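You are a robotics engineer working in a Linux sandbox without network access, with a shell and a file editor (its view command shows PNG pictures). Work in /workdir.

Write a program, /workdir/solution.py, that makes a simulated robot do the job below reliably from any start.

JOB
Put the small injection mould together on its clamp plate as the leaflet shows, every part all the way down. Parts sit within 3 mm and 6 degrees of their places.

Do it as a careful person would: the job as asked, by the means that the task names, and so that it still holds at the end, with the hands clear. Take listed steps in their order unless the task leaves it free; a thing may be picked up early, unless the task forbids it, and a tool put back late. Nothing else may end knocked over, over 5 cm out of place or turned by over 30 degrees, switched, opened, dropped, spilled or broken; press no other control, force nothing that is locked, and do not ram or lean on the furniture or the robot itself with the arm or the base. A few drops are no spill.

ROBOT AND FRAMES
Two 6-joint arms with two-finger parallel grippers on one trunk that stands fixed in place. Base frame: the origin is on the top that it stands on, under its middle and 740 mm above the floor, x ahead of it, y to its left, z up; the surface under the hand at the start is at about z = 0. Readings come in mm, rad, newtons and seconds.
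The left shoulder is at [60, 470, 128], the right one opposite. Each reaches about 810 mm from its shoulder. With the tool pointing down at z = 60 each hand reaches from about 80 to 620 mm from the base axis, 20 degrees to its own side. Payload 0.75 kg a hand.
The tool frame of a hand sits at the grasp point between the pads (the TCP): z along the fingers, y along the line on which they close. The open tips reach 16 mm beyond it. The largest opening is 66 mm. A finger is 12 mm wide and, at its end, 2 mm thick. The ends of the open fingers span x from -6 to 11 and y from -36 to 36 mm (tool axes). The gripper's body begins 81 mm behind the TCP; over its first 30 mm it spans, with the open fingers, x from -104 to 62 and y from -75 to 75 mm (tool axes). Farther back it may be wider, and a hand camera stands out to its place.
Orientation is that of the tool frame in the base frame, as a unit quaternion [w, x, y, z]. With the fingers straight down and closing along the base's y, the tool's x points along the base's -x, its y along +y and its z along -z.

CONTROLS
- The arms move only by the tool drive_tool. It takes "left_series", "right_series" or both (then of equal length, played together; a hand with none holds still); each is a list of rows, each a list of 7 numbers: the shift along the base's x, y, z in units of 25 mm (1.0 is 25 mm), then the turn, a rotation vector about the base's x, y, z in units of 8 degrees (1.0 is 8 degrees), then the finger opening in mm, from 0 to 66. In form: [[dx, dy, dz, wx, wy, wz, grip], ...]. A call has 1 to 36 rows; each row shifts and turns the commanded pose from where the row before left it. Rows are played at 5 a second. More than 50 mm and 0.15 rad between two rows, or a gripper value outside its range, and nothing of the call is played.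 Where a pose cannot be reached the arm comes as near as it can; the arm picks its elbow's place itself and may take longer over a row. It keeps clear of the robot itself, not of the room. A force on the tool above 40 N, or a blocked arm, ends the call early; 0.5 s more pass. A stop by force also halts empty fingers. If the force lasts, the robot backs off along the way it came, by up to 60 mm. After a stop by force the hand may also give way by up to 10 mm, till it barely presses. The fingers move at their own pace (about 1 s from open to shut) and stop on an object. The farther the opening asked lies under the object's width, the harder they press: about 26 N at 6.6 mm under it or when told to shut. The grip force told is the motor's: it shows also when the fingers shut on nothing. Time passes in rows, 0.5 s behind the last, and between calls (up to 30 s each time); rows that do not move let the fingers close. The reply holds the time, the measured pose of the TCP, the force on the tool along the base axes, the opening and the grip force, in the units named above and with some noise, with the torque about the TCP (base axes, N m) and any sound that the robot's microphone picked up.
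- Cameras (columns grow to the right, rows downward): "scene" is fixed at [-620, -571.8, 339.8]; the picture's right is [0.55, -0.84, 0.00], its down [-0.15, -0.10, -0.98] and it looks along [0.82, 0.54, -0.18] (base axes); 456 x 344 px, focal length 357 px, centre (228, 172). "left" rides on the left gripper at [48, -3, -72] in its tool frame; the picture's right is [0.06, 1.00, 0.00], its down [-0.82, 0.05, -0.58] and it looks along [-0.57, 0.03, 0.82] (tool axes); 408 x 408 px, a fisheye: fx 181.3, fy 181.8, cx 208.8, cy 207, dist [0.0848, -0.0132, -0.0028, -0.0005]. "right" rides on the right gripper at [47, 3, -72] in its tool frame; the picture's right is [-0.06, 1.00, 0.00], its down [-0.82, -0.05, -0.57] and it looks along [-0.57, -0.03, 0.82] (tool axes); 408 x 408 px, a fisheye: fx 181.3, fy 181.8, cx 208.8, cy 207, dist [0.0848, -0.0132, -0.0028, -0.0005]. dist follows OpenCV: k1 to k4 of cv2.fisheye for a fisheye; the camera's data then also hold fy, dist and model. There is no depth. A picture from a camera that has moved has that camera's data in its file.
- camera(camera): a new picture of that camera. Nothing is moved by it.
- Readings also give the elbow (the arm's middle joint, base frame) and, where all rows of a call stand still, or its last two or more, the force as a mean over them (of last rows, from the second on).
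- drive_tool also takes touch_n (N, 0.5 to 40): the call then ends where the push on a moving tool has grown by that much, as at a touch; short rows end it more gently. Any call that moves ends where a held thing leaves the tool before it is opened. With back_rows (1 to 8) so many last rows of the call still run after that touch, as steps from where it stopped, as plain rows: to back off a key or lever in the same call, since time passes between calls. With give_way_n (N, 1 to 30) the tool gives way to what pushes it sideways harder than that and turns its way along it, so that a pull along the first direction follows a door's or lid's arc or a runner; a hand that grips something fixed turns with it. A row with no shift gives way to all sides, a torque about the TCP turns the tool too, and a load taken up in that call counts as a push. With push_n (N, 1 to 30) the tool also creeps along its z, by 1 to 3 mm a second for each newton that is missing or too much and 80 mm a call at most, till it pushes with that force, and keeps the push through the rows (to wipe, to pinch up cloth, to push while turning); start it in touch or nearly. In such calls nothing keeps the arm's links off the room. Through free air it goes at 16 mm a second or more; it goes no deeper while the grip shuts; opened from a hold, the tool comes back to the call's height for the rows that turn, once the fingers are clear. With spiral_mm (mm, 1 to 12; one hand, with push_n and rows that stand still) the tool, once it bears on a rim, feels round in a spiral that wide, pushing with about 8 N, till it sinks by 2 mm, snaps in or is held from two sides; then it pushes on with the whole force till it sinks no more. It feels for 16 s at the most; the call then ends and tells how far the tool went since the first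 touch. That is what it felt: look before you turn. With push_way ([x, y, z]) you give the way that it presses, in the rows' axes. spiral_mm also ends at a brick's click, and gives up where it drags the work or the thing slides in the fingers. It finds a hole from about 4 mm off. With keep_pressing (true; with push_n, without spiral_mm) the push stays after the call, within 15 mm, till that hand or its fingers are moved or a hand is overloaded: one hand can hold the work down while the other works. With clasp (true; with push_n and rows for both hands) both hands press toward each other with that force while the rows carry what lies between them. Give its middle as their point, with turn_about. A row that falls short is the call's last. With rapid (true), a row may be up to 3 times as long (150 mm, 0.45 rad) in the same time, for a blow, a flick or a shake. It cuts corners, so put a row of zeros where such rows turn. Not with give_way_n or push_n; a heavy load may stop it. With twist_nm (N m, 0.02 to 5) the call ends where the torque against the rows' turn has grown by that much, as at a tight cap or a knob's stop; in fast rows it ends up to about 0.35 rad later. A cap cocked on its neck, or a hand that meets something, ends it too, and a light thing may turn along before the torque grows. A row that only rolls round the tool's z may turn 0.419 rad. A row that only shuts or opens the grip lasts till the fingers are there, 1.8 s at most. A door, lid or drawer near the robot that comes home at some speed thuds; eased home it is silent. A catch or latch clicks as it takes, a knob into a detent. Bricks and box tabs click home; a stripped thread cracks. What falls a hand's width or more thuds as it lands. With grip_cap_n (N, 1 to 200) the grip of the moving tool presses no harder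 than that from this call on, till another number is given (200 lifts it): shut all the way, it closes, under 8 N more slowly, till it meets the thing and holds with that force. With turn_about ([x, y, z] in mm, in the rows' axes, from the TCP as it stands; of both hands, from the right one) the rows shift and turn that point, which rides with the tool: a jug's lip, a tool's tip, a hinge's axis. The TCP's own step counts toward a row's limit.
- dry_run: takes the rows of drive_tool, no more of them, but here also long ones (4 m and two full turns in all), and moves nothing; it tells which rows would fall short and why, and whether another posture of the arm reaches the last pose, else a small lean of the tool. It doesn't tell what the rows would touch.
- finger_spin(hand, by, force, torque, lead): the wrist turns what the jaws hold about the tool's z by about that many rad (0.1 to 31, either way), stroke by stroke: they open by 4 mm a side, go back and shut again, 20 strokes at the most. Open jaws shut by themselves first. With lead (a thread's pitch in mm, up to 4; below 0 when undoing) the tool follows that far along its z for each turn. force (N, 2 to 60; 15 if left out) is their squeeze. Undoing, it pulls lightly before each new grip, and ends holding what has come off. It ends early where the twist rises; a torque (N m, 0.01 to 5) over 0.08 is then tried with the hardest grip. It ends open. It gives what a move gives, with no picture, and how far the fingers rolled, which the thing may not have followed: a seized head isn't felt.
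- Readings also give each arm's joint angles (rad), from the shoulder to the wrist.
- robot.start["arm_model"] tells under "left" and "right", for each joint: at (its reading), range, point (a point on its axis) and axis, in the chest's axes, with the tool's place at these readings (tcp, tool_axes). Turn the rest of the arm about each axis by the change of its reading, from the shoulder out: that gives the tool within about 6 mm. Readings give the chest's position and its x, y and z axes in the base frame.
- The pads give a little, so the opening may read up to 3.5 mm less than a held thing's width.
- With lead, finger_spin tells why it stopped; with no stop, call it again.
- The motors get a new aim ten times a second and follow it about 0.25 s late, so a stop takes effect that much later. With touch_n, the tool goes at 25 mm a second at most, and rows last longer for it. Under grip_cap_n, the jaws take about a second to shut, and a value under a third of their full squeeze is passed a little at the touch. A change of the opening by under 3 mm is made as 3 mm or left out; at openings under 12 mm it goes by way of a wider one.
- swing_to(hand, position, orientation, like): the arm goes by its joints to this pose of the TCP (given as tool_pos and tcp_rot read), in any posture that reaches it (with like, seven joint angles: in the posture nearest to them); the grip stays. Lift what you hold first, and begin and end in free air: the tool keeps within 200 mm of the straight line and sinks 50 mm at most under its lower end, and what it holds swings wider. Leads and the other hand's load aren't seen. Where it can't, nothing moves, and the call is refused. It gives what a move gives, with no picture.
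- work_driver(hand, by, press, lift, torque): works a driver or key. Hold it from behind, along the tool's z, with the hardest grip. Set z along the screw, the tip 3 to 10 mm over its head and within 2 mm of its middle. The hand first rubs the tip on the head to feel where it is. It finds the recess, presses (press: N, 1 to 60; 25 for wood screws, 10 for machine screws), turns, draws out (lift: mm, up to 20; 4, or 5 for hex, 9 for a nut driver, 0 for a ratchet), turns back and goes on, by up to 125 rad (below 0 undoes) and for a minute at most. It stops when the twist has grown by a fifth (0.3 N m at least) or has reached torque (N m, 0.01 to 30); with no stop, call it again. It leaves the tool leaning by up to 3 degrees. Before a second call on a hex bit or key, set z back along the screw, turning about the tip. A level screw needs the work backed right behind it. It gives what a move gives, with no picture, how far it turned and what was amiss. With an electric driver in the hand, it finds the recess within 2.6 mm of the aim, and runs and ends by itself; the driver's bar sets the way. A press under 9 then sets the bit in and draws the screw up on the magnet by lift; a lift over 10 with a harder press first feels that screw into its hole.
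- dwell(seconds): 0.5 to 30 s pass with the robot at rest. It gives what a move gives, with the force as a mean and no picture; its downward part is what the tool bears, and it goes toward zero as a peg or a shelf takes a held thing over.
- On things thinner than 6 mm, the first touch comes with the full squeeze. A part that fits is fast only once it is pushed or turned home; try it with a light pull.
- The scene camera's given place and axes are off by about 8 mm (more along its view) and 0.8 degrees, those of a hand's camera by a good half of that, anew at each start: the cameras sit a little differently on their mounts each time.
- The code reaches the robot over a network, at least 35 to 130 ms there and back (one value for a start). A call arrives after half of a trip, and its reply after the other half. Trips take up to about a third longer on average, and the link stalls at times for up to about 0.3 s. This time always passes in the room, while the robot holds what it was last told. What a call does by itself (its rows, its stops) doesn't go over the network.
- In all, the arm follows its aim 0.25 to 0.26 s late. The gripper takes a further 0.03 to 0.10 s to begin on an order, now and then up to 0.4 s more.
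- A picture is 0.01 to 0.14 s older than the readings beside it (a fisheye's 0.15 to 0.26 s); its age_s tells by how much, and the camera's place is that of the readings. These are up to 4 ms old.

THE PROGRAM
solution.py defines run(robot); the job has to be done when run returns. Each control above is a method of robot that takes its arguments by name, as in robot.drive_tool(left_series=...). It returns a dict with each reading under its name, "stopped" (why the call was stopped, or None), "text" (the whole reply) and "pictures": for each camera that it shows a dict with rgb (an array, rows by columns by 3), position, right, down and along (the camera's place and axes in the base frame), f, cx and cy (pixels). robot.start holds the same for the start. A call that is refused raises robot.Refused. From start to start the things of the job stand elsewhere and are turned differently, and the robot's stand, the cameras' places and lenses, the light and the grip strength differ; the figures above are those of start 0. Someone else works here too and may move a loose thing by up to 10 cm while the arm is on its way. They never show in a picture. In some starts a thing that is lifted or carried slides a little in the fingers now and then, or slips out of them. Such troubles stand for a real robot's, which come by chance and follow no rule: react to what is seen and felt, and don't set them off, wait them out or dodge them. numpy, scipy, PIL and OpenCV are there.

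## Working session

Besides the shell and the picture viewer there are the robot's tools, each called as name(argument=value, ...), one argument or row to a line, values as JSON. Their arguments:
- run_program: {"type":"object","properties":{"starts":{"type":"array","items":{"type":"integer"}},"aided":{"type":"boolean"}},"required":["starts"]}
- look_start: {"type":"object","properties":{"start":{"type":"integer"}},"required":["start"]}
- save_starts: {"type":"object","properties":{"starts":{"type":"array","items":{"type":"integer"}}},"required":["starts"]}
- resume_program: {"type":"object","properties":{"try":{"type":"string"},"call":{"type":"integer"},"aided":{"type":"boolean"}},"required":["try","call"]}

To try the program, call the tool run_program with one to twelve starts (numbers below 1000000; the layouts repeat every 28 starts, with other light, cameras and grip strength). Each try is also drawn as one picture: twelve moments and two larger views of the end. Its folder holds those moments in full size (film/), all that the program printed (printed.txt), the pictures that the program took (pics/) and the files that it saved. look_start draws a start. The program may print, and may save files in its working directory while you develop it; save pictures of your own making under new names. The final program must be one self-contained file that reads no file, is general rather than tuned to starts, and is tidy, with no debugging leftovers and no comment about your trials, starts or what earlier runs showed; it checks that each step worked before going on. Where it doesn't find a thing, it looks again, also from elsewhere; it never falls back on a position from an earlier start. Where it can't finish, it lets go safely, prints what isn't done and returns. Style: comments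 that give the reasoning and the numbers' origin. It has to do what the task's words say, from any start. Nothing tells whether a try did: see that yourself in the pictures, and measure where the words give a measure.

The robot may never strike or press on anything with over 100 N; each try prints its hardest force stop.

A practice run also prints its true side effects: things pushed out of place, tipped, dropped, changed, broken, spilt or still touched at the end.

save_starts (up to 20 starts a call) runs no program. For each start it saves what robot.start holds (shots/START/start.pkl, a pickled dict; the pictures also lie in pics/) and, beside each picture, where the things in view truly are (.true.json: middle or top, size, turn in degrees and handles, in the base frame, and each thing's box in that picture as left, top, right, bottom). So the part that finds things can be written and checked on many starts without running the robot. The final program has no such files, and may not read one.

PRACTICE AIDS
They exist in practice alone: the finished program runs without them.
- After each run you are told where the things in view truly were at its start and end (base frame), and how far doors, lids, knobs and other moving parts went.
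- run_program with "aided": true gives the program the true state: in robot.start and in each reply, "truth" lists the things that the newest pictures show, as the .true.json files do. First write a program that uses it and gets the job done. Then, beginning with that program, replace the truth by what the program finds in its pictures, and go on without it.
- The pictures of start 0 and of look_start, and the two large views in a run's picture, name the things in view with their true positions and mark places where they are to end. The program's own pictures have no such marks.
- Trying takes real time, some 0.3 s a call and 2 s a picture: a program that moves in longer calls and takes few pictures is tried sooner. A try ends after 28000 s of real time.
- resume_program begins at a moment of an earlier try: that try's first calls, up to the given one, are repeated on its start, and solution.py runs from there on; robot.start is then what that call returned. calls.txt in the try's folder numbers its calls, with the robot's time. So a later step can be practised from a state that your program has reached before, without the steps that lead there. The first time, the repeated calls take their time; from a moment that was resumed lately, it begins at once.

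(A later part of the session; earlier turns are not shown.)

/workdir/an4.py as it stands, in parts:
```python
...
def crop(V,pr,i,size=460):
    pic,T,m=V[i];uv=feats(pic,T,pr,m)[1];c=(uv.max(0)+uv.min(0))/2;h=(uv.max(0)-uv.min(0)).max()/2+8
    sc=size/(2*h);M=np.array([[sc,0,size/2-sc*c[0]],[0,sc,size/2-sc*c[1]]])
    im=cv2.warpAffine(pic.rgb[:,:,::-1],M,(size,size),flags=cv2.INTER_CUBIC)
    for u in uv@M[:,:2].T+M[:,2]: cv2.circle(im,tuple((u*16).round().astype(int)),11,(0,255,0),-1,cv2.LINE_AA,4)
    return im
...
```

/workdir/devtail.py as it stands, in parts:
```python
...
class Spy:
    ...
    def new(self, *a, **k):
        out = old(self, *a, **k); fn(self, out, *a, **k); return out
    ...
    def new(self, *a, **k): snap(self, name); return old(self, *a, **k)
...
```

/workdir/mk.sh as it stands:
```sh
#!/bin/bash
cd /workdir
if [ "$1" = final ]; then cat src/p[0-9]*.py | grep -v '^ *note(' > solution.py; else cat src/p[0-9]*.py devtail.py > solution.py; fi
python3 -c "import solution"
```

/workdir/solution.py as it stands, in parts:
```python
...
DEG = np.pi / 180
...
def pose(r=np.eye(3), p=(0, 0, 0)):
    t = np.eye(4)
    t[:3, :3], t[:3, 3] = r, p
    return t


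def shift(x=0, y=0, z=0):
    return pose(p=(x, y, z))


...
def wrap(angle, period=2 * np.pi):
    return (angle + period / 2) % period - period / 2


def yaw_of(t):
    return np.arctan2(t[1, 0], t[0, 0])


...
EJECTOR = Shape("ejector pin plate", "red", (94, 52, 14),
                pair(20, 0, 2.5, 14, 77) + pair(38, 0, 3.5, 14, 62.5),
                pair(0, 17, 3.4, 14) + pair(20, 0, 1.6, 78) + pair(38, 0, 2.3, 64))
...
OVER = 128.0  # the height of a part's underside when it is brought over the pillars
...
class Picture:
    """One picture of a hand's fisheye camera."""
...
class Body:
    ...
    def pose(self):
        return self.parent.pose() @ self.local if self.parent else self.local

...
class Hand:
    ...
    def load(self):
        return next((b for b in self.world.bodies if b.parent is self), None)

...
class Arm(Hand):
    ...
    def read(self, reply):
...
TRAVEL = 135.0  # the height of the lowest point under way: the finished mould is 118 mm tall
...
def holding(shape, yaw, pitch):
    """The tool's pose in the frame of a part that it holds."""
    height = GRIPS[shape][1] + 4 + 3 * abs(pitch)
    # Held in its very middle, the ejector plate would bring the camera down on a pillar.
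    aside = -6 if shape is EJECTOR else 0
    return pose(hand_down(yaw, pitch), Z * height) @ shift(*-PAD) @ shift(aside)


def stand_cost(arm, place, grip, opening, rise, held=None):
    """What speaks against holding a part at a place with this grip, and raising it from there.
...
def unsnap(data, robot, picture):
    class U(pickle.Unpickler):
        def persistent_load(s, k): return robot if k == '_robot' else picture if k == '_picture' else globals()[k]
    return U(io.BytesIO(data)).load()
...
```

View /workdir/runs/050_start2041/film.png

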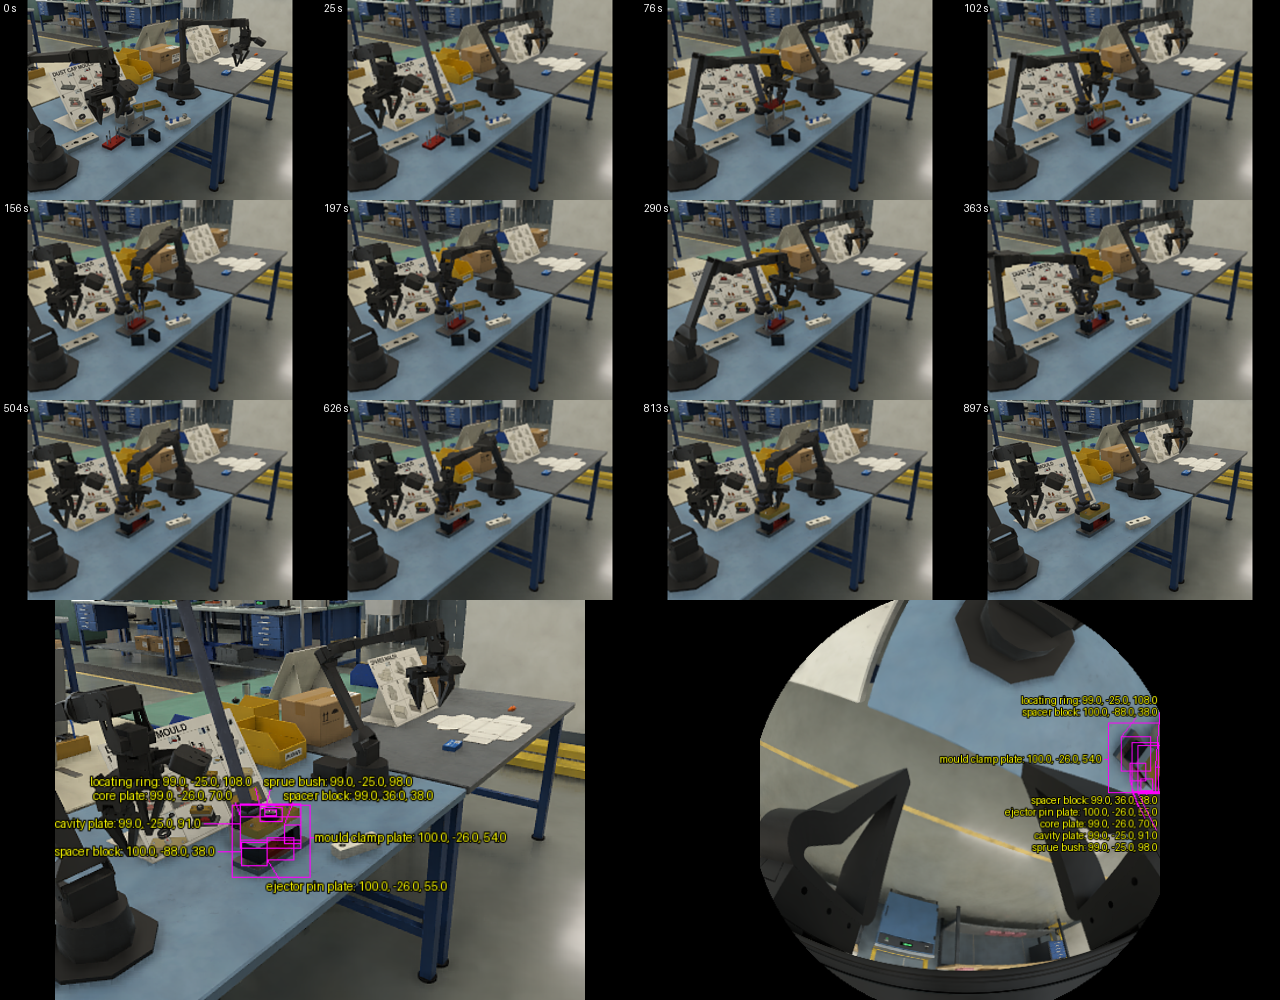

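```bash
cd /workdir && cat devtail.py && cat rs.sh
```

```text
# ---- development harness ----
import pickle, traceback, time
np.set_printoptions(precision=2, suppress=True, linewidth=200)
LOG = []
def note(*a):
    t = ' '.join(f'{x:.2f}' if isinstance(x, float) else str(x) for x in a)
    LOG.append(('note', t))
class Spy:
    def __init__(s, r): s.r = r; s.start = r.start; s.Refused = r.Refused; s.n = 0; LOG.append(('start', dict(r.start)))
    def __getattr__(s, k):
        def f(**kw):
            try: r = getattr(s.r, k)(**kw); s.n += 1
            except s.r.Refused as e: note('REFUSED', s.n, k, e); raise
            LOG.append(('call', k, kw, dict(r), s.n))
            odd = [x for x in r['text'].split('\n') if not x.startswith(('time_s', 'left_', 'right_', 'chest', 'left joints allow', 'right joints allow', 'stops so far'))]
            if k != 'camera' and (odd or r['stopped']) and 'changed by as much as was asked' not in str(r['stopped']): note('ODD', s.n, r['stopped'], odd)
            return r
        return f
def _wrap(cls, name, fn):
    old = getattr(cls, name)
    def new(self, *a, **k):
        out = old(self, *a, **k); fn(self, out, *a, **k); return out
    setattr(cls, name, new)
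FITS = {}
_wrap(World, 'fit_widely', lambda w, f, hand, pic, body, *a, **k: FITS.__setitem__(body, f))
def _look(arm, seen):
    w = arm.world; cam = arm.camera.pose()
    n = [e for e in LOG if e[0] == 'call'][-1][4]
    LOG.append(('state', n, arm.name, cam, arm.camera.local.copy(), arm.gap, [(b.shape.name, b.pose() @ getattr(b.shape, 'rest', np.eye(4)) if b.known() else None, b.lost, b in seen) for b in w.bodies], arm.errors.copy(), len(w.mould.shape.parts)))
    note('  look', n, arm.name[0], ' '.join(f"{b.shape.name[:2]+b.shape.name.split()[-1][:2]}{'' if b in seen else '?'}:{f.support:.2f}/{f.surprise:.1f}" for b, f in FITS.items() if f.seen >= (16 if f.share > .25 else 70) and b.shape is not None and b.shape.name != 'fingers'))
    FITS.clear()
    for b in w.bodies:
        if b.parent is arm: note('    held', b.local[:3, 3], rotvec(b.local[:3, :3] @ b.held0[:3, :3].T) / DEG, 'gap', arm.gap)
_wrap(Arm, 'look', _look)
_wrap(Body, 'put', lambda b, o, local, *a: setattr(b, 'held0', local))
_wrap(Arm, 'move', lambda arm, o, path, *a, **k: LOG.append(('move', arm.name, np.array(path)[-1], arm.q.copy(), arm.aim.copy(), arm.lag.copy(), a)))
_wrap(Job, 'plan', lambda j, p, shape, seat: note('PLAN', shape.name, seat[0, 3], p[0].name, 'RELAY' if p[4] is not None else '', 'pitch', float(np.arccos(-p[2][2, 2]) / DEG), 'at', p[1].pose()[:3, 3], 'posture', TIPPED.index(p[1].shape) if p[1].shape in TIPPED else -1, 'to', p[4] if p[4] is None else (p[4][:3, 3], round(float(tilt_of(p[4]) / DEG))), 'clamp', j.world.mould.pose()[:2, 3]))
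import io
globals().update({f'_T{i}': t for i, t in enumerate(TIPPED)})
def _names(): return {id(v): k for k, v in globals().items() if isinstance(v, (Shape, Tipped, type)) and getattr(v, '__module__', __name__) == Shape.__module__}
def snap(job, why):
    names = _names()
    class P(pickle.Pickler):
        def persistent_id(s, o):
            if id(o) in names: return names[id(o)]
            if isinstance(o, Spy): return '_robot'
            if isinstance(o, Picture): return '_picture'
    f = io.BytesIO(); P(f, 4).dump(job)
    LOG.append(('snap', job.arms[0].robot.n, why, f.getvalue()))
def unsnap(data, robot, picture):
    class U(pickle.Unpickler):
        def persistent_load(s, k): return robot if k == '_robot' else picture if k == '_picture' else globals()[k]
    return U(io.BytesIO(data)).load()
def _before(cls, name):
    old = getattr(cls, name)
    def new(self, *a, **k): snap(self, name); return old(self, *a, **k)
    setattr(cls, name, new)
_before(Job, 'plan'); _before(Job, 'empty_hands')
def resumed(robot, runname, call):
    L = pickle.load(open(f'/workdir/runs/{runname}/log.pkl', 'rb'))
    e = [e for e in L if e[0] == 'snap' and e[1] == call][0]
    pic = [e[3]['pictures'] for e in L if e[0] == 'call' and e[1] == 'camera'][-1]
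    job = unsnap(e[3], robot, Picture(list(pic.values())[0])); robot.n = call
    return job
_run = run
def run(robot):
    try: _run(Spy(robot))
    except Exception: note(traceback.format_exc()); print(traceback.format_exc()[-600:])
    finally:
        pickle.dump(LOG, open('log.pkl', 'wb'))
        open('notes.txt', 'w').write('\n'.join(e[1] for e in LOG if e[0] == 'note') + '\n')
#!/bin/bash
# rs.sh run call [nsteps]: build a solution.py that resumes from a snapshot
cd /workdir; ./mk.sh; cat >> solution.py <<F

def _run(robot):
    job = resumed(robot, '$1', $2)
    k = len(job.world.mould.shape.parts) - 1
    try:
        for step in STEPS[k:k + ${3:-11}]: job.fit_part(*step)
    except Failed as f: print('Not done', f)
    for arm in list(job.busy): job.withdraw(arm)
F
```

```bash
cd /workdir && cat > an20.py <<'E'
import sys, glob, pickle, numpy as np
from multiprocessing import Pool
import solution as S
def one(d):
    try: L = pickle.load(open(d + '/log.pkl', 'rb'))
    except Exception as e: return []
    out = []
    # yaw change of each held plate between its first and last held state
    cur = {}
    st = [e for e in L if e[0] == 'state']
    for name in ('ejector pin plate', 'core plate', 'cavity plate'):
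        ys = [(e[1], S.yaw_of(b[1]), b[1][2, 3]) for e in st for b in e[6] if b[0] == name and b[1] is not None and b[3]]
        if ys:
            dy = abs(S.wrap(ys[-1][1] - ys[0][1])) / S.DEG
            out.append((d, name, round(dy)))
    return out
if __name__ == '__main__':
    ds = sorted(sum([glob.glob(f'runs/{p}_*') for p in ('031', '032', '034', '036', '037', '038', '050')], []))
    with Pool(4) as p: R = sum(p.map(one, ds), [])
    print(len(ds), len(R))
    for r in R:
        if r[2] > 90: print(r)
E
timeout 550 python3 an20.py
```

```text
84 216
('runs/032_start231', 'ejector pin plate', 148)
('runs/032_start238', 'ejector pin plate', 139)
('runs/032_start240', 'ejector pin plate', 172)
('runs/034_start1024', 'ejector pin plate', 172)
('runs/034_start1033', 'ejector pin plate', 176)
('runs/036_start2002', 'ejector pin plate', 139)
('runs/036_start2004', 'ejector pin plate', 172)
('runs/037_start2013', 'ejector pin plate', 179)
('runs/037_start2032', 'ejector pin plate', 172)
('runs/038_start2023', 'ejector pin plate', 148)
('runs/038_start2030', 'ejector pin plate', 139)
('runs/050_start2041', 'ejector pin plate', 179)
```

```bash
cd /workdir && cat > an21.py <<'E'
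import sys, glob, pickle, numpy as np
import solution as S
from solution import *
class R: pass
for d in ['032_start231', '032_start238', '032_start240', '034_start1033', '037_start2013', '050_start2041']:
    L = pickle.load(open(f'runs/{d}/log.pkl', 'rb'))
    sn = [e for e in L if e[0] == 'snap' and e[2] == 'plan']
    if not sn: print(d, 'no snap'); continue
    pic = [e[3]['pictures'] for e in L if e[0] == 'call' and e[1] == 'camera'][-1]
    try: job = unsnap(sn[0][3], R(), Picture(list(pic.values())[0]))
    except Exception as ex: print(d, ex); continue
    w = job.world; body = [b for b in w.bodies if b.shape is EJECTOR][0]
    seat = w.mould.pose() @ shift(0, 0, 16); here = body.pose()
    print(d, 'ej', here[:2, 3], yaw_of(here) / DEG, 'seat', seat[:2, 3], yaw_of(seat) / DEG)
    arm = job.arms[0 if here[1, 3] > 0 else 1]
    for pitch in (-16, -8, 0, 8, 16, 24):
        print('  ', pitch, 'pick', [round(float(stand_cost(arm, here, holding(EJECTOR, y, pitch * DEG), 68, TRAVEL, body)), 1) for y in (0, np.pi)],
              'put', [round(float(stand_cost(arm, seat, holding(EJECTOR, y, pitch * DEG), 61, OVER - 16, body)), 1) for y in (0, np.pi)])
E
python3 an21.py
```

```text
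032_start231 ej [127.59 252.14] 57.815627118701165 seat [123.46  51.05] 90.40074441514092
   -16 pick [12.8, 46.8] put [inf, 49.7]
   -8 pick [0.6, 44.3] put [inf, 15.3]
   0 pick [0.8, 30.2] put [inf, 0.0]
   8 pick [0.9, 0.2] put [inf, 40.5]
   16 pick [1.0, 0.4] put [inf, 41.5]
   24 pick [1.1, 0.7] put [inf, 58.6]
032_start238 ej [ 105.4  -234.91] 110.29217452677845 seat [143.98 -52.86] 68.98127819839979
   -16 pick [55.6, 13.0] put [49.7, inf]
   -8 pick [50.7, 0.8] put [15.3, inf]
   0 pick [67.8, 1.0] put [0.0, inf]
   8 pick [0.1, 1.1] put [40.5, inf]
   16 pick [0.2, 1.1] put [41.5, inf]
   24 pick [0.5, 4.5] put [58.7, inf]
032_start240 ej [112.04 292.94] 85.7974764323909 seat [123.96 113.38] 94.19568944091465
   -16 pick [20.5, 106.7] put [inf, 49.7]
   -8 pick [18.9, 103.6] put [inf, 15.3]
   0 pick [24.4, 77.5] put [inf, 0.0]
   8 pick [inf, 20.2] put [inf, 40.5]
   16 pick [inf, 21.3] put [inf, 41.5]
   24 pick [inf, 25.0] put [inf, 58.6]
034_start1033 ej [ 115.38 -196.76] 93.01720082537263 seat [101.13 -32.79] 89.22292986949054
   -16 pick [47.9, 1.0] put [49.7, inf]
   -8 pick [51.4, 1.1] put [15.3, inf]
   0 pick [61.6, 1.2] put [0.0, inf]
   8 pick [0.0, 1.2] put [40.5, inf]
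   16 pick [0.1, inf] put [41.5, inf]
   24 pick [inf, inf] put [58.6, inf]
037_start2013 ej [ 114.67 -196.01] 93.114451650637 seat [100.05 -32.26] 89.37556549885736
   -16 pick [46.2, 1.0] put [49.7, inf]
   -8 pick [49.8, 1.1] put [15.3, inf]
   0 pick [60.4, 1.2] put [1.9, inf]
   8 pick [0.0, 1.2] put [40.5, inf]
   16 pick [0.1, inf] put [41.5, inf]
   24 pick [inf, inf] put [58.6, inf]
050_start2041 ej [ 113.92 -196.48] 93.49534510123188 seat [ 98.16 -32.  ] 89.86139404151353
   -16 pick [52.5, 1.0] put [49.7, inf]
   -8 pick [55.7, 1.1] put [15.3, inf]
   0 pick [63.6, 1.2] put [8.6, inf]
   8 pick [0.0, 1.2] put [40.5, inf]
   16 pick [0.1, inf] put [41.5, inf]
   24 pick [inf, inf] put [58.6, inf]
```

```bash
cd /workdir && sed -i 's/for pitch in (-16, -8, 0, 8, 16, 24)/for pitch in (0, 2, 3, 4, 5, 6)/' an21.py && python3 an21.py; python3 - <<'E'
import sys; sys.path.insert(0,'/workdir')
import glob
print(sorted(glob.glob('/workdir/runs/050_start2041/pics/*.png'))[:14])
E
```

```text
032_start231 ej [127.59 252.14] 57.815627118701165 seat [123.46  51.05] 90.40074441514092
   0 pick [0.8, 30.2] put [inf, 0.0]
   2 pick [0.8, 11.9] put [inf, 0.8]
   3 pick [0.8, 5.4] put [inf, 3.6]
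   4 pick [0.8, 1.2] put [inf, 8.1]
   5 pick [0.9, 0.1] put [inf, 14.1]
   6 pick [0.9, 0.2] put [inf, 21.5]
032_start238 ej [ 105.4  -234.91] 110.29217452677845 seat [143.98 -52.86] 68.98127819839979
   0 pick [67.8, 1.0] put [0.0, inf]
   2 pick [44.6, 1.0] put [0.8, inf]
   3 pick [28.0, 1.0] put [3.6, inf]
   4 pick [15.3, 1.0] put [8.1, inf]
   5 pick [6.4, 1.0] put [14.1, inf]
   6 pick [1.3, 1.1] put [21.5, inf]
032_start240 ej [112.04 292.94] 85.7974764323909 seat [123.96 113.38] 94.19568944091465
   0 pick [24.4, 77.5] put [inf, 0.0]
   2 pick [17.5, 42.3] put [inf, 0.8]
   3 pick [inf, 27.8] put [inf, 3.6]
   4 pick [inf, 24.1] put [inf, 8.1]
   5 pick [inf, 23.0] put [inf, 14.1]
   6 pick [inf, 22.1] put [inf, 21.5]
034_start1033 ej [ 115.38 -196.76] 93.01720082537263 seat [101.13 -32.79] 89.22292986949054
   0 pick [61.6, 1.2] put [0.0, inf]
   2 pick [47.9, 1.2] put [0.8, inf]
   3 pick [31.9, 1.2] put [3.6, inf]
   4 pick [19.3, 1.2] put [8.1, inf]
   5 pick [9.9, 1.2] put [14.1, inf]
   6 pick [3.6, 1.2] put [21.5, inf]
037_start2013 ej [ 114.67 -196.01] 93.114451650637 seat [100.05 -32.26] 89.37556549885736
   0 pick [60.4, 1.2] put [1.9, inf]
   2 pick [48.0, 1.2] put [1.6, inf]
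   3 pick [32.0, 1.2] put [3.6, inf]
   4 pick [19.4, 1.2] put [8.1, inf]
   5 pick [10.0, 1.2] put [14.1, inf]
   6 pick [3.6, 1.2] put [21.5, inf]
050_start2041 ej [ 113.92 -196.48] 93.49534510123188 seat [ 98.16 -32.  ] 89.86139404151353
   0 pick [63.6, 1.2] put [8.6, inf]
   2 pick [47.7, 1.2] put [7.8, inf]
   3 pick [31.7, 1.2] put [7.4, inf]
   4 pick [19.2, 1.2] put [8.1, inf]
   5 pick [9.8, 1.2] put [14.1, inf]
   6 pick [3.5, 1.2] put [21.5, inf]
['/workdir/runs/050_start2041/pics/000_left.png', '/workdir/runs/050_start2041/pics/000_right.png', '/workdir/runs/050_start2041/pics/000_scene.png', '/workdir/runs/050_start2041/pics/008_left.png', '/workdir/runs/050_start2041/pics/011_left.png', '/workdir/runs/050_start2041/pics/015_right.png', '/workdir/runs/050_start2041/pics/018_right.png', '/workdir/runs/050_start2041/pics/021_right.png', '/workdir/runs/050_start2041/pics/023_right.png', '/workdir/runs/050_start2041/pics/031_right.png', '/workdir/runs/050_start2041/pics/035_right.png', '/workdir/runs/050_start2041/pics/038_right.png', '/workdir/runs/050_start2041/pics/042_right.png', '/workdir/runs/050_start2041/pics/056_right.png']
```

```bash
cd /workdir && python3 - <<'E'
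from PIL import Image
import glob
ims=[Image.open(f'runs/050_start2041/pics/{n}.png').convert('RGB') for n in ('021_right','023_right','031_right')]
a=[im.crop((104,90,314,300)).resize((630,630),Image.LANCZOS) for im in ims[:2]]
# leaflet from scene camera, large film frames
fr=Image.open(sorted(glob.glob('runs/050_start2036/film/*.png'))[1]).convert('RGB'); print(fr.size)
W=Image.new('RGB',(1260,630+fr.size[1]*2))
W.paste(a[0],(0,0)); W.paste(a[1],(630,0)); W.paste(fr.resize((fr.size[0]*2,fr.size[1]*2),Image.LANCZOS),(0,630))
W.save('v/a.png')
E
ls pics | head; ls runs | head -20
```

```text
(640, 400)
002_start1
004_start0
005_start0
006_start0
007_start0
008_start18
009_start28
009_start29
009_start30
009_start31
009_start32
009_start33
009_start34
009_start35
009_start36
009_start37
009_start38
009_start39
010_start2
011_start2
```

View /workdir/v/a.png

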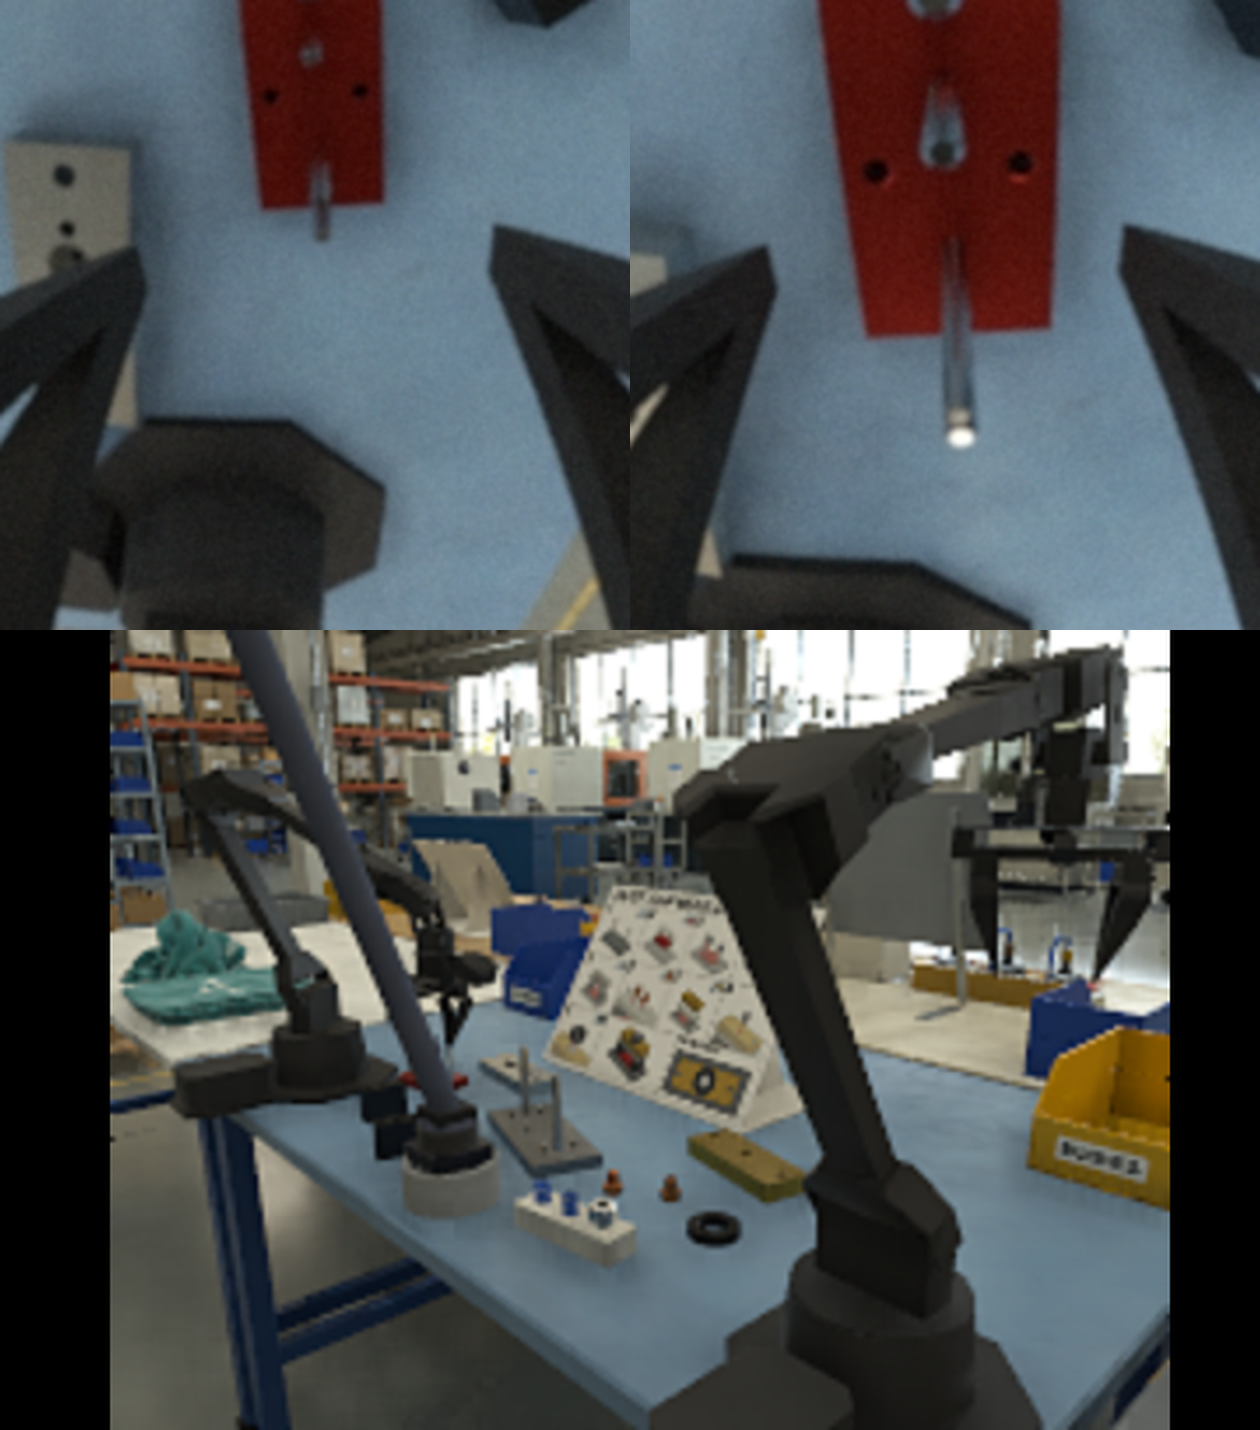

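```bash
cd /workdir && cp -r src src_ctx11 && ./mk.sh final && wc -l solution.py && awk 'length>100' solution.py; grep -n -i -E "note\(|truth|pickle|open\(|print\(|start [0-9]|trial|earlier" solution.py; python3 -m pyflakes solution.py 2>&1 | head; python3 - <<'E'
import ast, re, collections
src = open('/workdir/solution.py').read(); t = ast.parse(src)
defs = [n.name for n in ast.walk(t) if isinstance(n, (ast.FunctionDef, ast.ClassDef))]
for n in t.body:
    if isinstance(n, ast.Assign):
        defs += [x.id for tg in n.targets for x in ast.walk(tg) if isinstance(x, ast.Name)]
attrs_set = {n.attr for n in ast.walk(t) if isinstance(n, ast.Attribute) and isinstance(n.ctx, ast.Store)}
attrs_get = {n.attr for n in ast.walk(t) if isinstance(n, ast.Attribute) and isinstance(n.ctx, ast.Load)}
names_get = {n.id for n in ast.walk(t) if isinstance(n, ast.Name) and isinstance(n.ctx, ast.Load)}
print('unused defs', [d for d in defs if d not in names_get | attrs_get and not d.startswith('__')])
print('unused attrs', attrs_set - attrs_get)
for f in ast.walk(t):
    if isinstance(f, ast.FunctionDef):
        st = {n.id for n in ast.walk(f) if isinstance(n, ast.Name) and isinstance(n.ctx, ast.Store)} | {a.arg for a in f.args.args}
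        ld = {n.id for n in ast.walk(f) if isinstance(n, ast.Name) and isinstance(n.ctx, ast.Load)}
        u = st - ld - {'_', 'self'}
        if u: print(f.name, u)
E
```

```text
1991 solution.py
1957:            print(f"The {arm.name} hand could not be parked ({failure}).")
1989:        print(f"Not done: {left} ({failure}).")
python3.13: No module named pyflakes
unused defs ['run']
unused attrs set()
edges {'step', 'eye'}
```

run_program(
  starts=[3001,3002,3003,3004,3005,3006,3007,3008,3009,3010,3011,3012],
)

```text
start 3001: the program ran to its end; ended at 785 s after 340 calls; force stops 1, the hardest at 40 N; side effects: none; picture: runs/051_start3001/film.png
truly, at the start (base frame, mm): mould clamp plate middle [163.0, 54.0, 54.0], turned -87.0 degrees; spacer block middle [24.0, 119.0, 22.0], turned -84.0 degrees; spacer block middle [15.0, 215.0, 22.0], turned -128.0 degrees; ejector pin plate middle [123.0, 285.0, 39.0], turned -86.0 degrees; return spring middle [52.0, -90.0, 31.0], turned -104.0 degrees; return spring middle [43.0, -127.0, 31.0], turned -104.0 degrees; core plate middle [220.0, 269.0, 10.0], turned -73.0 degrees; core insert middle [157.0, -161.0, 12.0], turned -86.0 degrees; core insert middle [104.0, -141.0, 12.0], turned -106.0 degrees; cavity plate middle [271.0, -165.0, 11.0], turned -101.0 degrees; sprue bush middle [33.0, -167.0, 30.0], turned -104.0 degrees; locating ring middle [77.0, -301.0, 6.0], turned -98.0 degrees; brass bush middle [554.0, -461.0, 15.0], turned 0.0 degrees; brass bush middle [554.0, -498.0, 15.0], turned 0.0 degrees; brass bush middle [554.0, -541.0, 15.0], turned 0.0 degrees; brass bush middle [606.0, -462.0, 15.0], turned 0.0 degrees
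truly, at the end (base frame, mm): mould clamp plate middle [162.0, 51.0, 54.0], turned -87.0 degrees; spacer block middle [159.0, 113.0, 38.0], turned -87.0 degrees; spacer block middle [165.0, -10.0, 38.0], turned -87.0 degrees; ejector pin plate middle [162.0, 51.0, 55.0], turned -87.0 degrees; core plate middle [162.0, 51.0, 70.0], turned -87.0 degrees; cavity plate middle [162.0, 51.0, 91.0], turned -87.0 degrees; sprue bush middle [162.0, 51.0, 98.0], turned -98.0 degrees; locating ring middle [162.0, 50.0, 108.0], turned -98.0 degrees

start 3002: the program ran to its end; ended at 810 s after 349 calls; force stops 1, the hardest at 40 N; side effects: none; picture: runs/051_start3002/film.png
truly, at the start (base frame, mm): mould clamp plate middle [167.0, 16.0, 54.0], turned -91.0 degrees; spacer block middle [75.0, 105.0, 22.0], turned -59.0 degrees; spacer block middle [36.0, 268.0, 22.0], turned -82.0 degrees; ejector pin plate middle [123.0, 207.0, 39.0], turned -69.0 degrees; return spring middle [15.0, -194.0, 31.0], turned -105.0 degrees; return spring middle [5.0, -231.0, 31.0], turned -105.0 degrees; core plate middle [247.0, 263.0, 10.0], turned -120.0 degrees; core insert middle [166.0, -186.0, 12.0], turned -68.0 degrees; core insert middle [12.0, -98.0, 12.0], turned -123.0 degrees; cavity plate middle [266.0, -251.0, 11.0], turned -86.0 degrees; sprue bush middle [-6.0, -272.0, 30.0], turned -105.0 degrees; locating ring middle [183.0, -273.0, 6.0], turned -84.0 degrees; mould leaflet middle [458.0, 13.0, 133.0], turned -92.0 degrees; parts block middle [4.0, -235.0, 13.0], turned -105.0 degrees
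truly, at the end (base frame, mm): mould clamp plate middle [165.0, 11.0, 54.0], turned -92.0 degrees; spacer block middle [163.0, -50.0, 38.0], turned -91.0 degrees; spacer block middle [166.0, 74.0, 38.0], turned -92.0 degrees; ejector pin plate middle [164.0, 12.0, 55.0], turned -92.0 degrees; core plate middle [164.0, 11.0, 70.0], turned -92.0 degrees; core insert middle [165.0, 31.0, 82.0], turned -84.0 degrees; core insert middle [163.0, -9.0, 82.0], turned -40.0 degrees; cavity plate middle [165.0, 12.0, 91.0], turned -91.0 degrees; sprue bush middle [164.0, 11.0, 98.0], turned -102.0 degrees; locating ring middle [164.0, 11.0, 108.0], turned -84.0 degrees; parts block middle [4.0, -234.0, 13.0], turned -105.0 degrees

start 3003: the program ran to its end; ended at 873 s after 364 calls; force stops 2, the hardest at 40 N; side effects: none; picture: runs/051_start3003/film.png
truly, at the start (base frame, mm): mould clamp plate middle [128.0, 50.0, 54.0], turned -90.0 degrees; spacer block middle [39.0, 104.0, 22.0], turned -123.0 degrees; spacer block middle [34.0, 180.0, 22.0], turned -62.0 degrees; ejector pin plate middle [132.0, 249.0, 39.0], turned -122.0 degrees; return spring middle [-21.0, -89.0, 31.0], turned -94.0 degrees; return spring middle [-23.0, -127.0, 31.0], turned -94.0 degrees; core plate middle [264.0, 191.0, 10.0], turned -70.0 degrees; core insert middle [227.0, -99.0, 12.0], turned -66.0 degrees; core insert middle [39.0, -151.0, 12.0], turned -92.0 degrees; cavity plate middle [259.0, -248.0, 11.0], turned -89.0 degrees; sprue bush middle [-26.0, -169.0, 30.0], turned -94.0 degrees; locating ring middle [38.0, -276.0, 6.0], turned -107.0 degrees; mould leaflet middle [458.0, 50.0, 133.0], turned -89.0 degrees; parts block middle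 [-24.0, -131.0, 13.0], turned -94.0 degrees; parts bin middle [630.0, 540.0, 60.0], turned -89.0 degrees
truly, at the end (base frame, mm): mould clamp plate middle [127.0, 46.0, 54.0], turned -90.0 degrees; spacer block middle [128.0, -16.0, 38.0], turned 90.0 degrees; spacer block middle [127.0, 108.0, 38.0], turned -90.0 degrees; ejector pin plate middle [127.0, 46.0, 55.0], turned 91.0 degrees; core plate middle [127.0, 46.0, 70.0], turned -90.0 degrees; core insert middle [127.0, 26.0, 82.0], turned -82.0 degrees; cavity plate middle [128.0, 46.0, 91.0], turned -89.0 degrees; sprue bush middle [127.0, 46.0, 98.0], turned -97.0 degrees; locating ring middle [127.0, 46.0, 108.0], turned -105.0 degrees; brass bush middle [606.0, -462.0, 15.0], turned 0.0 degrees

start 3004: the program ran to its end; ended at 851 s after 358 calls; force stops 1, the hardest at 40 N; side effects: none; picture: runs/051_start3004/film.png
truly, at the start (base frame, mm): mould clamp plate middle [141.0, 49.0, 54.0], turned -117.0 degrees; spacer block middle [-15.0, 154.0, 22.0], turned -119.0 degrees; spacer block middle [61.0, 195.0, 22.0], turned -118.0 degrees; ejector pin plate middle [77.0, 287.0, 39.0], turned -114.0 degrees; return spring middle [-9.0, -129.0, 31.0], turned -79.0 degrees; return spring middle [-2.0, -166.0, 31.0], turned -79.0 degrees; core plate middle [213.0, 324.0, 10.0], turned -80.0 degrees; core insert middle [142.0, -89.0, 12.0], turned -104.0 degrees; core insert middle [98.0, -171.0, 12.0], turned -63.0 degrees; cavity plate middle [279.0, -190.0, 11.0], turned -92.0 degrees; sprue bush middle [6.0, -207.0, 30.0], turned -79.0 degrees; locating ring middle [159.0, -226.0, 6.0], turned -98.0 degrees; brass bush middle [554.0, -448.0, 15.0], turned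 0.0 degrees; brass bush middle [554.0, -411.0, 15.0], turned 0.0 degrees; sensor cover middle [559.0, 561.0, 25.0], turned -89.0 degrees; mould leaflet middle [469.0, 95.0, 133.0], turned -95.0 degrees
truly, at the end (base frame, mm): mould clamp plate middle [140.0, 43.0, 54.0], turned -117.0 degrees; spacer block middle [112.0, -12.0, 38.0], turned -117.0 degrees; spacer block middle [168.0, 99.0, 38.0], turned -117.0 degrees; ejector pin plate middle [140.0, 43.0, 55.0], turned -116.0 degrees; core plate middle [140.0, 43.0, 70.0], turned -117.0 degrees; core insert middle [149.0, 62.0, 82.0], turned -100.0 degrees; core insert middle [131.0, 25.0, 82.0], turned -78.0 degrees; cavity plate middle [140.0, 43.0, 91.0], turned -117.0 degrees; sprue bush middle [140.0, 43.0, 98.0], turned -81.0 degrees; locating ring middle [140.0, 43.0, 108.0], turned -96.0 degrees

start 3005: the program ran to its end; ended at 773 s after 345 calls; force stops 0; side effects: none; picture: runs/051_start3005/film.png
truly, at the start (base frame, mm): mould clamp plate middle [156.0, -40.0, 54.0], turned -69.0 degrees; spacer block middle [16.0, 95.0, 22.0], turned -74.0 degrees; spacer block middle [-13.0, 211.0, 22.0], turned -86.0 degrees; ejector pin plate middle [117.0, 167.0, 39.0], turned -79.0 degrees; return spring middle [40.0, -173.0, 31.0], turned -94.0 degrees; return spring middle [38.0, -211.0, 31.0], turned -94.0 degrees; core plate middle [248.0, 225.0, 10.0], turned -106.0 degrees; core insert middle [116.0, -173.0, 12.0], turned -94.0 degrees; core insert middle [134.0, -255.0, 12.0], turned -70.0 degrees; cavity plate middle [213.0, -260.0, 11.0], turned -85.0 degrees; sprue bush middle [35.0, -253.0, 30.0], turned -94.0 degrees; locating ring middle [117.0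, -346.0, 6.0], turned -79.0 degrees; mould leaflet middle [412.0, -136.0, 133.0], turned -104.0 degrees; parts block middle [37.0, -215.0, 13.0], turned -94.0 degrees
truly, at the end (base frame, mm): mould clamp plate middle [154.0, -46.0, 54.0], turned -69.0 degrees; spacer block middle [176.0, -103.0, 38.0], turned -69.0 degrees; spacer block middle [132.0, 13.0, 38.0], turned -69.0 degrees; ejector pin plate middle [154.0, -46.0, 55.0], turned -69.0 degrees; return spring middle [167.0, -80.0, 45.0], turned -104.0 degrees; return spring middle [141.0, -10.0, 45.0], turned -105.0 degrees; core plate middle [154.0, -46.0, 70.0], turned -69.0 degrees; core insert middle [161.0, -65.0, 82.0], turned -135.0 degrees; cavity plate middle [154.0, -46.0, 91.0], turned -69.0 degrees; sprue bush middle [154.0, -46.0, 98.0], turned -100.0 degrees; locating ring middle [153.0, -46.0, 108.0], turned -70.0 degrees; mould leaflet middle [412.0, -136.0, 133.0], turned -104.0 degrees; parts block middle [38.0, -215.0, 13.0], turned -94.0 degrees

start 3006: the program ran to its end; ended at 742 s after 328 calls; force stops 1, the hardest at 40 N; side effects: none; picture: runs/051_start3006/film.png
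truly, at the start (base frame, mm): mould clamp plate middle [154.0, -7.0, 54.0], turned -73.0 degrees; spacer block middle [44.0, 148.0, 22.0], turned -112.0 degrees; spacer block middle [-13.0, 230.0, 22.0], turned -53.0 degrees; ejector pin plate middle [92.0, 240.0, 39.0], turned -70.0 degrees; return spring middle [21.0, -224.0, 31.0], turned -85.0 degrees; return spring middle [25.0, -262.0, 31.0], turned -85.0 degrees; core plate middle [255.0, 206.0, 10.0], turned -116.0 degrees; core insert middle [250.0, -130.0, 12.0], turned -102.0 degrees; core insert middle [125.0, -209.0, 12.0], turned -119.0 degrees; cavity plate middle [267.0, -267.0, 11.0], turned -107.0 degrees; sprue bush middle [28.0, -304.0, 30.0], turned -85.0 degrees; locating ring middle [154.0, -322.0, 6.0], turned -98.0 degrees; mould leaflet middle [474.0, 24.0, 133.0], turned -102.0 degrees; parts block middle [25.0, -266.0, 13.0], turned -85.0 degrees
truly, at the end (base frame, mm): mould clamp plate middle [152.0, -14.0, 54.0], turned -73.0 degrees; spacer block middle [170.0, -73.0, 38.0], turned -73.0 degrees; spacer block middle [134.0, 46.0, 38.0], turned -73.0 degrees; ejector pin plate middle [152.0, -14.0, 55.0], turned -73.0 degrees; return spring middle [141.0, 22.0, 45.0], turned -87.0 degrees; core plate middle [152.0, -14.0, 70.0], turned -73.0 degrees; core insert middle [158.0, -33.0, 82.0], turned -81.0 degrees; cavity plate middle [152.0, -14.0, 91.0], turned -73.0 degrees; sprue bush middle [152.0, -14.0, 98.0], turned -88.0 degrees; locating ring middle [152.0, -14.0, 108.0], turned -98.0 degrees; parts block middle [26.0, -266.0, 13.0], turned -86.0 degrees

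start 3007: the program ran to its end; ended at 803 s after 343 calls; force stops 2, the hardest at 40 N; side effects: none; picture: runs/051_start3007/film.png
truly, at the start (base frame, mm): mould clamp plate middle [127.0, -56.0, 54.0], turned 101.0 degrees; spacer block middle [256.0, -97.0, 22.0], turned 72.0 degrees; spacer block middle [230.0, -235.0, 22.0], turned 95.0 degrees; ejector pin plate middle [117.0, -246.0, 39.0], turned 113.0 degrees; return spring middle [179.0, 84.0, 31.0], turned 84.0 degrees; return spring middle [183.0, 121.0, 31.0], turned 84.0 degrees; core plate middle [3.0, -269.0, 10.0], turned 71.0 degrees; core insert middle [43.0, 119.0, 12.0], turned 54.0 degrees; core insert middle [166.0, 242.0, 12.0], turned 69.0 degrees; cavity plate middle [9.0, 233.0, 11.0], turned 122.0 degrees; sprue bush middle [188.0, 163.0, 30.0], turned 84.0 degrees; locating ring middle [157.0, 321.0, 6.0], turned 122.0 degrees
truly, at the end (base frame, mm): mould clamp plate middle [127.0, -52.0, 54.0], turned 101.0 degrees; spacer block middle [139.0, -114.0, 38.0], turned 101.0 degrees; spacer block middle [116.0, 8.0, 38.0], turned 101.0 degrees; ejector pin plate middle [127.0, -53.0, 55.0], turned 100.0 degrees; core plate middle [127.0, -52.0, 70.0], turned 101.0 degrees; cavity plate middle [127.0, -52.0, 91.0], turned 101.0 degrees; sprue bush middle [128.0, -52.0, 98.0], turned 91.0 degrees; locating ring middle [128.0, -52.0, 108.0], turned 118.0 degrees

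start 3008: the program ran to its end; ended at 803 s after 344 calls; force stops 1, the hardest at 40 N; side effects: none; picture: runs/051_start3008/film.png
truly, at the start (base frame, mm): mould clamp plate middle [155.0, -26.0, 54.0], turned 104.0 degrees; spacer block middle [262.0, -169.0, 22.0], turned 74.0 degrees; spacer block middle [212.0, -223.0, 22.0], turned 98.0 degrees; ejector pin plate middle [101.0, -265.0, 39.0], turned 97.0 degrees; return spring middle [245.0, 210.0, 31.0], turned 81.0 degrees; return spring middle [251.0, 248.0, 31.0], turned 81.0 degrees; core plate middle [21.0, -172.0, 10.0], turned 94.0 degrees; core insert middle [174.0, 179.0, 12.0], turned 127.0 degrees; core insert middle [167.0, 133.0, 12.0], turned 99.0 degrees; cavity plate middle [29.0, 159.0, 11.0], turned 92.0 degrees; sprue bush middle [258.0, 289.0, 30.0], turned 81.0 degrees; locating ring middle [174.0, 289.0, 6.0], turned 88.0 degrees; parts block middle [252.0, 252.0, 13.0], turned 81.0 degrees
truly, at the end (base frame, mm): mould clamp plate middle [154.0, -21.0, 54.0], turned 104.0 degrees; spacer block middle [169.0, -81.0, 38.0], turned 103.0 degrees; spacer block middle [139.0, 40.0, 38.0], turned 104.0 degrees; ejector pin plate middle [154.0, -21.0, 55.0], turned 104.0 degrees; core plate middle [154.0, -20.0, 70.0], turned 104.0 degrees; cavity plate middle [154.0, -20.0, 91.0], turned 104.0 degrees; sprue bush middle [154.0, -20.0, 98.0], turned 94.0 degrees; locating ring middle [154.0, -20.0, 108.0], turned 87.0 degrees; parts block middle [252.0, 250.0, 13.0], turned 82.0 degrees

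start 3009: the program ran to its end; ended at 748 s after 330 calls; force stops 0; side effects: none; picture: runs/051_start3009/film.png
truly, at the start (base frame, mm): mould clamp plate middle [151.0, -39.0, 54.0], turned 97.0 degrees; spacer block middle [261.0, -136.0, 22.0], turned 72.0 degrees; spacer block middle [219.0, -279.0, 22.0], turned 108.0 degrees; ejector pin plate middle [120.0, -222.0, 39.0], turned 88.0 degrees; return spring middle [260.0, 217.0, 31.0], turned 88.0 degrees; return spring middle [262.0, 255.0, 31.0], turned 88.0 degrees; core plate middle [6.0, -265.0, 10.0], turned 56.0 degrees; core insert middle [29.0, 91.0, 12.0], turned 92.0 degrees; core insert middle [239.0, 116.0, 12.0], turned 97.0 degrees; cavity plate middle [25.0, 233.0, 11.0], turned 108.0 degrees; sprue bush middle [263.0, 297.0, 30.0], turned 88.0 degrees; locating ring middle [175.0, 320.0, 6.0], turned 110.0 degrees; parts block middle [262.0, 259.0, 13.0], turned 88.0 degrees
truly, at the end (base frame, mm): mould clamp plate middle [150.0, -35.0, 54.0], turned 97.0 degrees; spacer block middle [157.0, -97.0, 38.0], turned 97.0 degrees; spacer block middle [142.0, 26.0, 38.0], turned 97.0 degrees; ejector pin plate middle [150.0, -35.0, 55.0], turned 97.0 degrees; core plate middle [149.0, -35.0, 70.0], turned 97.0 degrees; cavity plate middle [150.0, -36.0, 91.0], turned 97.0 degrees; sprue bush middle [150.0, -35.0, 98.0], turned 86.0 degrees; locating ring middle [150.0, -35.0, 108.0], turned 102.0 degrees; parts block middle [262.0, 258.0, 13.0], turned 89.0 degrees

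start 3010: the program ran to its end; ended at 754 s after 332 calls; force stops 3, the hardest at 40 N; side effects: none; picture: runs/051_start3010/film.png
truly, at the start (base frame, mm): mould clamp plate middle [146.0, -55.0, 54.0], turned 69.0 degrees; spacer block middle [251.0, -202.0, 22.0], turned 101.0 degrees; spacer block middle [262.0, -259.0, 22.0], turned 108.0 degrees; ejector pin plate middle [109.0, -237.0, 39.0], turned 111.0 degrees; return spring middle [216.0, 131.0, 31.0], turned 66.0 degrees; return spring middle [231.0, 166.0, 31.0], turned 66.0 degrees; core plate middle [5.0, -171.0, 10.0], turned 83.0 degrees; core insert middle [24.0, 126.0, 12.0], turned 86.0 degrees; core insert middle [155.0, 145.0, 12.0], turned 68.0 degrees; cavity plate middle [30.0, 286.0, 11.0], turned 79.0 degrees; sprue bush middle [248.0, 204.0, 30.0], turned 66.0 degrees; locating ring middle [140.0, 298.0, 6.0], turned 116.0 degrees; parts block middle [233.0, 169.0, 13.0], turned 66.0 degrees
truly, at the end (base frame, mm): mould clamp plate middle [145.0, -51.0, 54.0], turned 69.0 degrees; spacer block middle [168.0, 7.0, 38.0], turned 70.0 degrees; spacer block middle [124.0, -109.0, 38.0], turned 69.0 degrees; ejector pin plate middle [145.0, -51.0, 55.0], turned -110.0 degrees; return spring middle [159.0, -16.0, 45.0], turned 64.0 degrees; core plate middle [145.0, -51.0, 70.0], turned 69.0 degrees; cavity plate middle [145.0, -51.0, 91.0], turned 70.0 degrees; sprue bush middle [145.0, -51.0, 99.0], turned 69.0 degrees; locating ring middle [145.0, -51.0, 108.0], turned 109.0 degrees; parts block middle [233.0, 169.0, 13.0], turned 66.0 degrees

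start 3011: the program ran to its end; ended at 792 s after 337 calls; force stops 1, the hardest at 40 N; side effects: none; picture: runs/051_start3011/film.png
truly, at the start (base frame, mm): mould clamp plate middle [117.0, 41.0, 54.0], turned -100.0 degrees; spacer block middle [-19.0, 146.0, 22.0], turned -120.0 degrees; spacer block middle [-36.0, 302.0, 22.0], turned -69.0 degrees; ejector pin plate middle [91.0, 264.0, 39.0], turned -81.0 degrees; return spring middle [-37.0, -140.0, 31.0], turned -108.0 degrees; return spring middle [-49.0, -176.0, 31.0], turned -108.0 degrees; core plate middle [199.0, 248.0, 10.0], turned -97.0 degrees; core insert middle [49.0, -112.0, 12.0], turned -108.0 degrees; core insert middle [120.0, -112.0, 12.0], turned -67.0 degrees; cavity plate middle [188.0, -247.0, 11.0], turned -78.0 degrees; sprue bush middle [-62.0, -216.0, 30.0], turned -108.0 degrees; locating ring middle [-6.0, -302.0, 6.0], turned -118.0 degrees; sensor cover middle [509.0, 511.0, 25.0], turned -89.0 degrees; sensor cover middle [507.0, 571.0, 25.0], turned -89.0 degrees; parts bin middle [580.0, 540.0, 60.0], turned -89.0 degrees; sensor cover middle [580.0, 511.0, 25.0], turned -93.0 degrees
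truly, at the end (base frame, mm): mould clamp plate middle [116.0, 35.0, 54.0], turned -100.0 degrees; spacer block middle [126.0, 96.0, 38.0], turned -100.0 degrees; spacer block middle [105.0, -26.0, 38.0], turned -100.0 degrees; ejector pin plate middle [116.0, 35.0, 55.0], turned -100.0 degrees; core plate middle [116.0, 35.0, 70.0], turned -100.0 degrees; core insert middle [119.0, 55.0, 82.0], turned -78.0 degrees; cavity plate middle [116.0, 35.0, 91.0], turned -100.0 degrees; sprue bush middle [116.0, 34.0, 98.0], turned -110.0 degrees; locating ring middle [116.0, 34.0, 108.0], turned -114.0 degrees; brass bush middle [504.0, -498.0, 15.0], turned 0.0 degrees; brass bush middle [556.0, -462.0, 15.0], turned 0.0 degrees; parts bin middle [580.0, -500.0, 60.0], turned -89.0 degrees; parts bin middle [580.0, 540.0, 60.0], turned -89.0 degrees

start 3012: the program ran to its end; ended at 921 s after 381 calls; force stops 0; side effects: none; picture: runs/051_start3012/film.png
truly, at the start (base frame, mm): mould clamp plate middle [128.0, 112.0, 54.0], turned -87.0 degrees; spacer block middle [3.0, 174.0, 22.0], turned -79.0 degrees; spacer block middle [42.0, 309.0, 22.0], turned -78.0 degrees; ejector pin plate middle [119.0, 291.0, 39.0], turned -95.0 degrees; return spring middle [57.0, -128.0, 31.0], turned -95.0 degrees; return spring middle [53.0, -166.0, 31.0], turned -95.0 degrees; core plate middle [204.0, 326.0, 10.0], turned -90.0 degrees; core insert middle [118.0, -32.0, 12.0], turned -96.0 degrees; core insert middle [0.0, -97.0, 12.0], turned -93.0 degrees; cavity plate middle [217.0, -91.0, 11.0], turned -129.0 degrees; sprue bush middle [50.0, -208.0, 30.0], turned -95.0 degrees; locating ring middle [127.0, -248.0, 6.0], turned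 -71.0 degrees; sensor cover middle [559.0, 561.0, 25.0], turned -89.0 degrees; brass bush middle [554.0, -491.0, 15.0], turned 0.0 degrees; brass bush middle [554.0, -411.0, 15.0], turned 0.0 degrees; mould leaflet middle [460.0, 155.0, 133.0], turned -95.0 degrees
truly, at the end (base frame, mm): mould clamp plate middle [127.0, 113.0, 54.0], turned -87.0 degrees; spacer block middle [124.0, 175.0, 38.0], turned -87.0 degrees; spacer block middle [130.0, 51.0, 38.0], turned -87.0 degrees; ejector pin plate middle [128.0, 113.0, 55.0], turned 93.0 degrees; core plate middle [128.0, 113.0, 70.0], turned -87.0 degrees; core insert middle [127.0, 133.0, 82.0], turned -110.0 degrees; cavity plate middle [127.0, 113.0, 91.0], turned -87.0 degrees; sprue bush middle [127.0, 113.0, 98.0], turned -101.0 degrees; locating ring middle [127.0, 113.0, 108.0], turned -67.0 degrees; mould leaflet middle [460.0, 155.0, 133.0], turned -95.0 degrees
```

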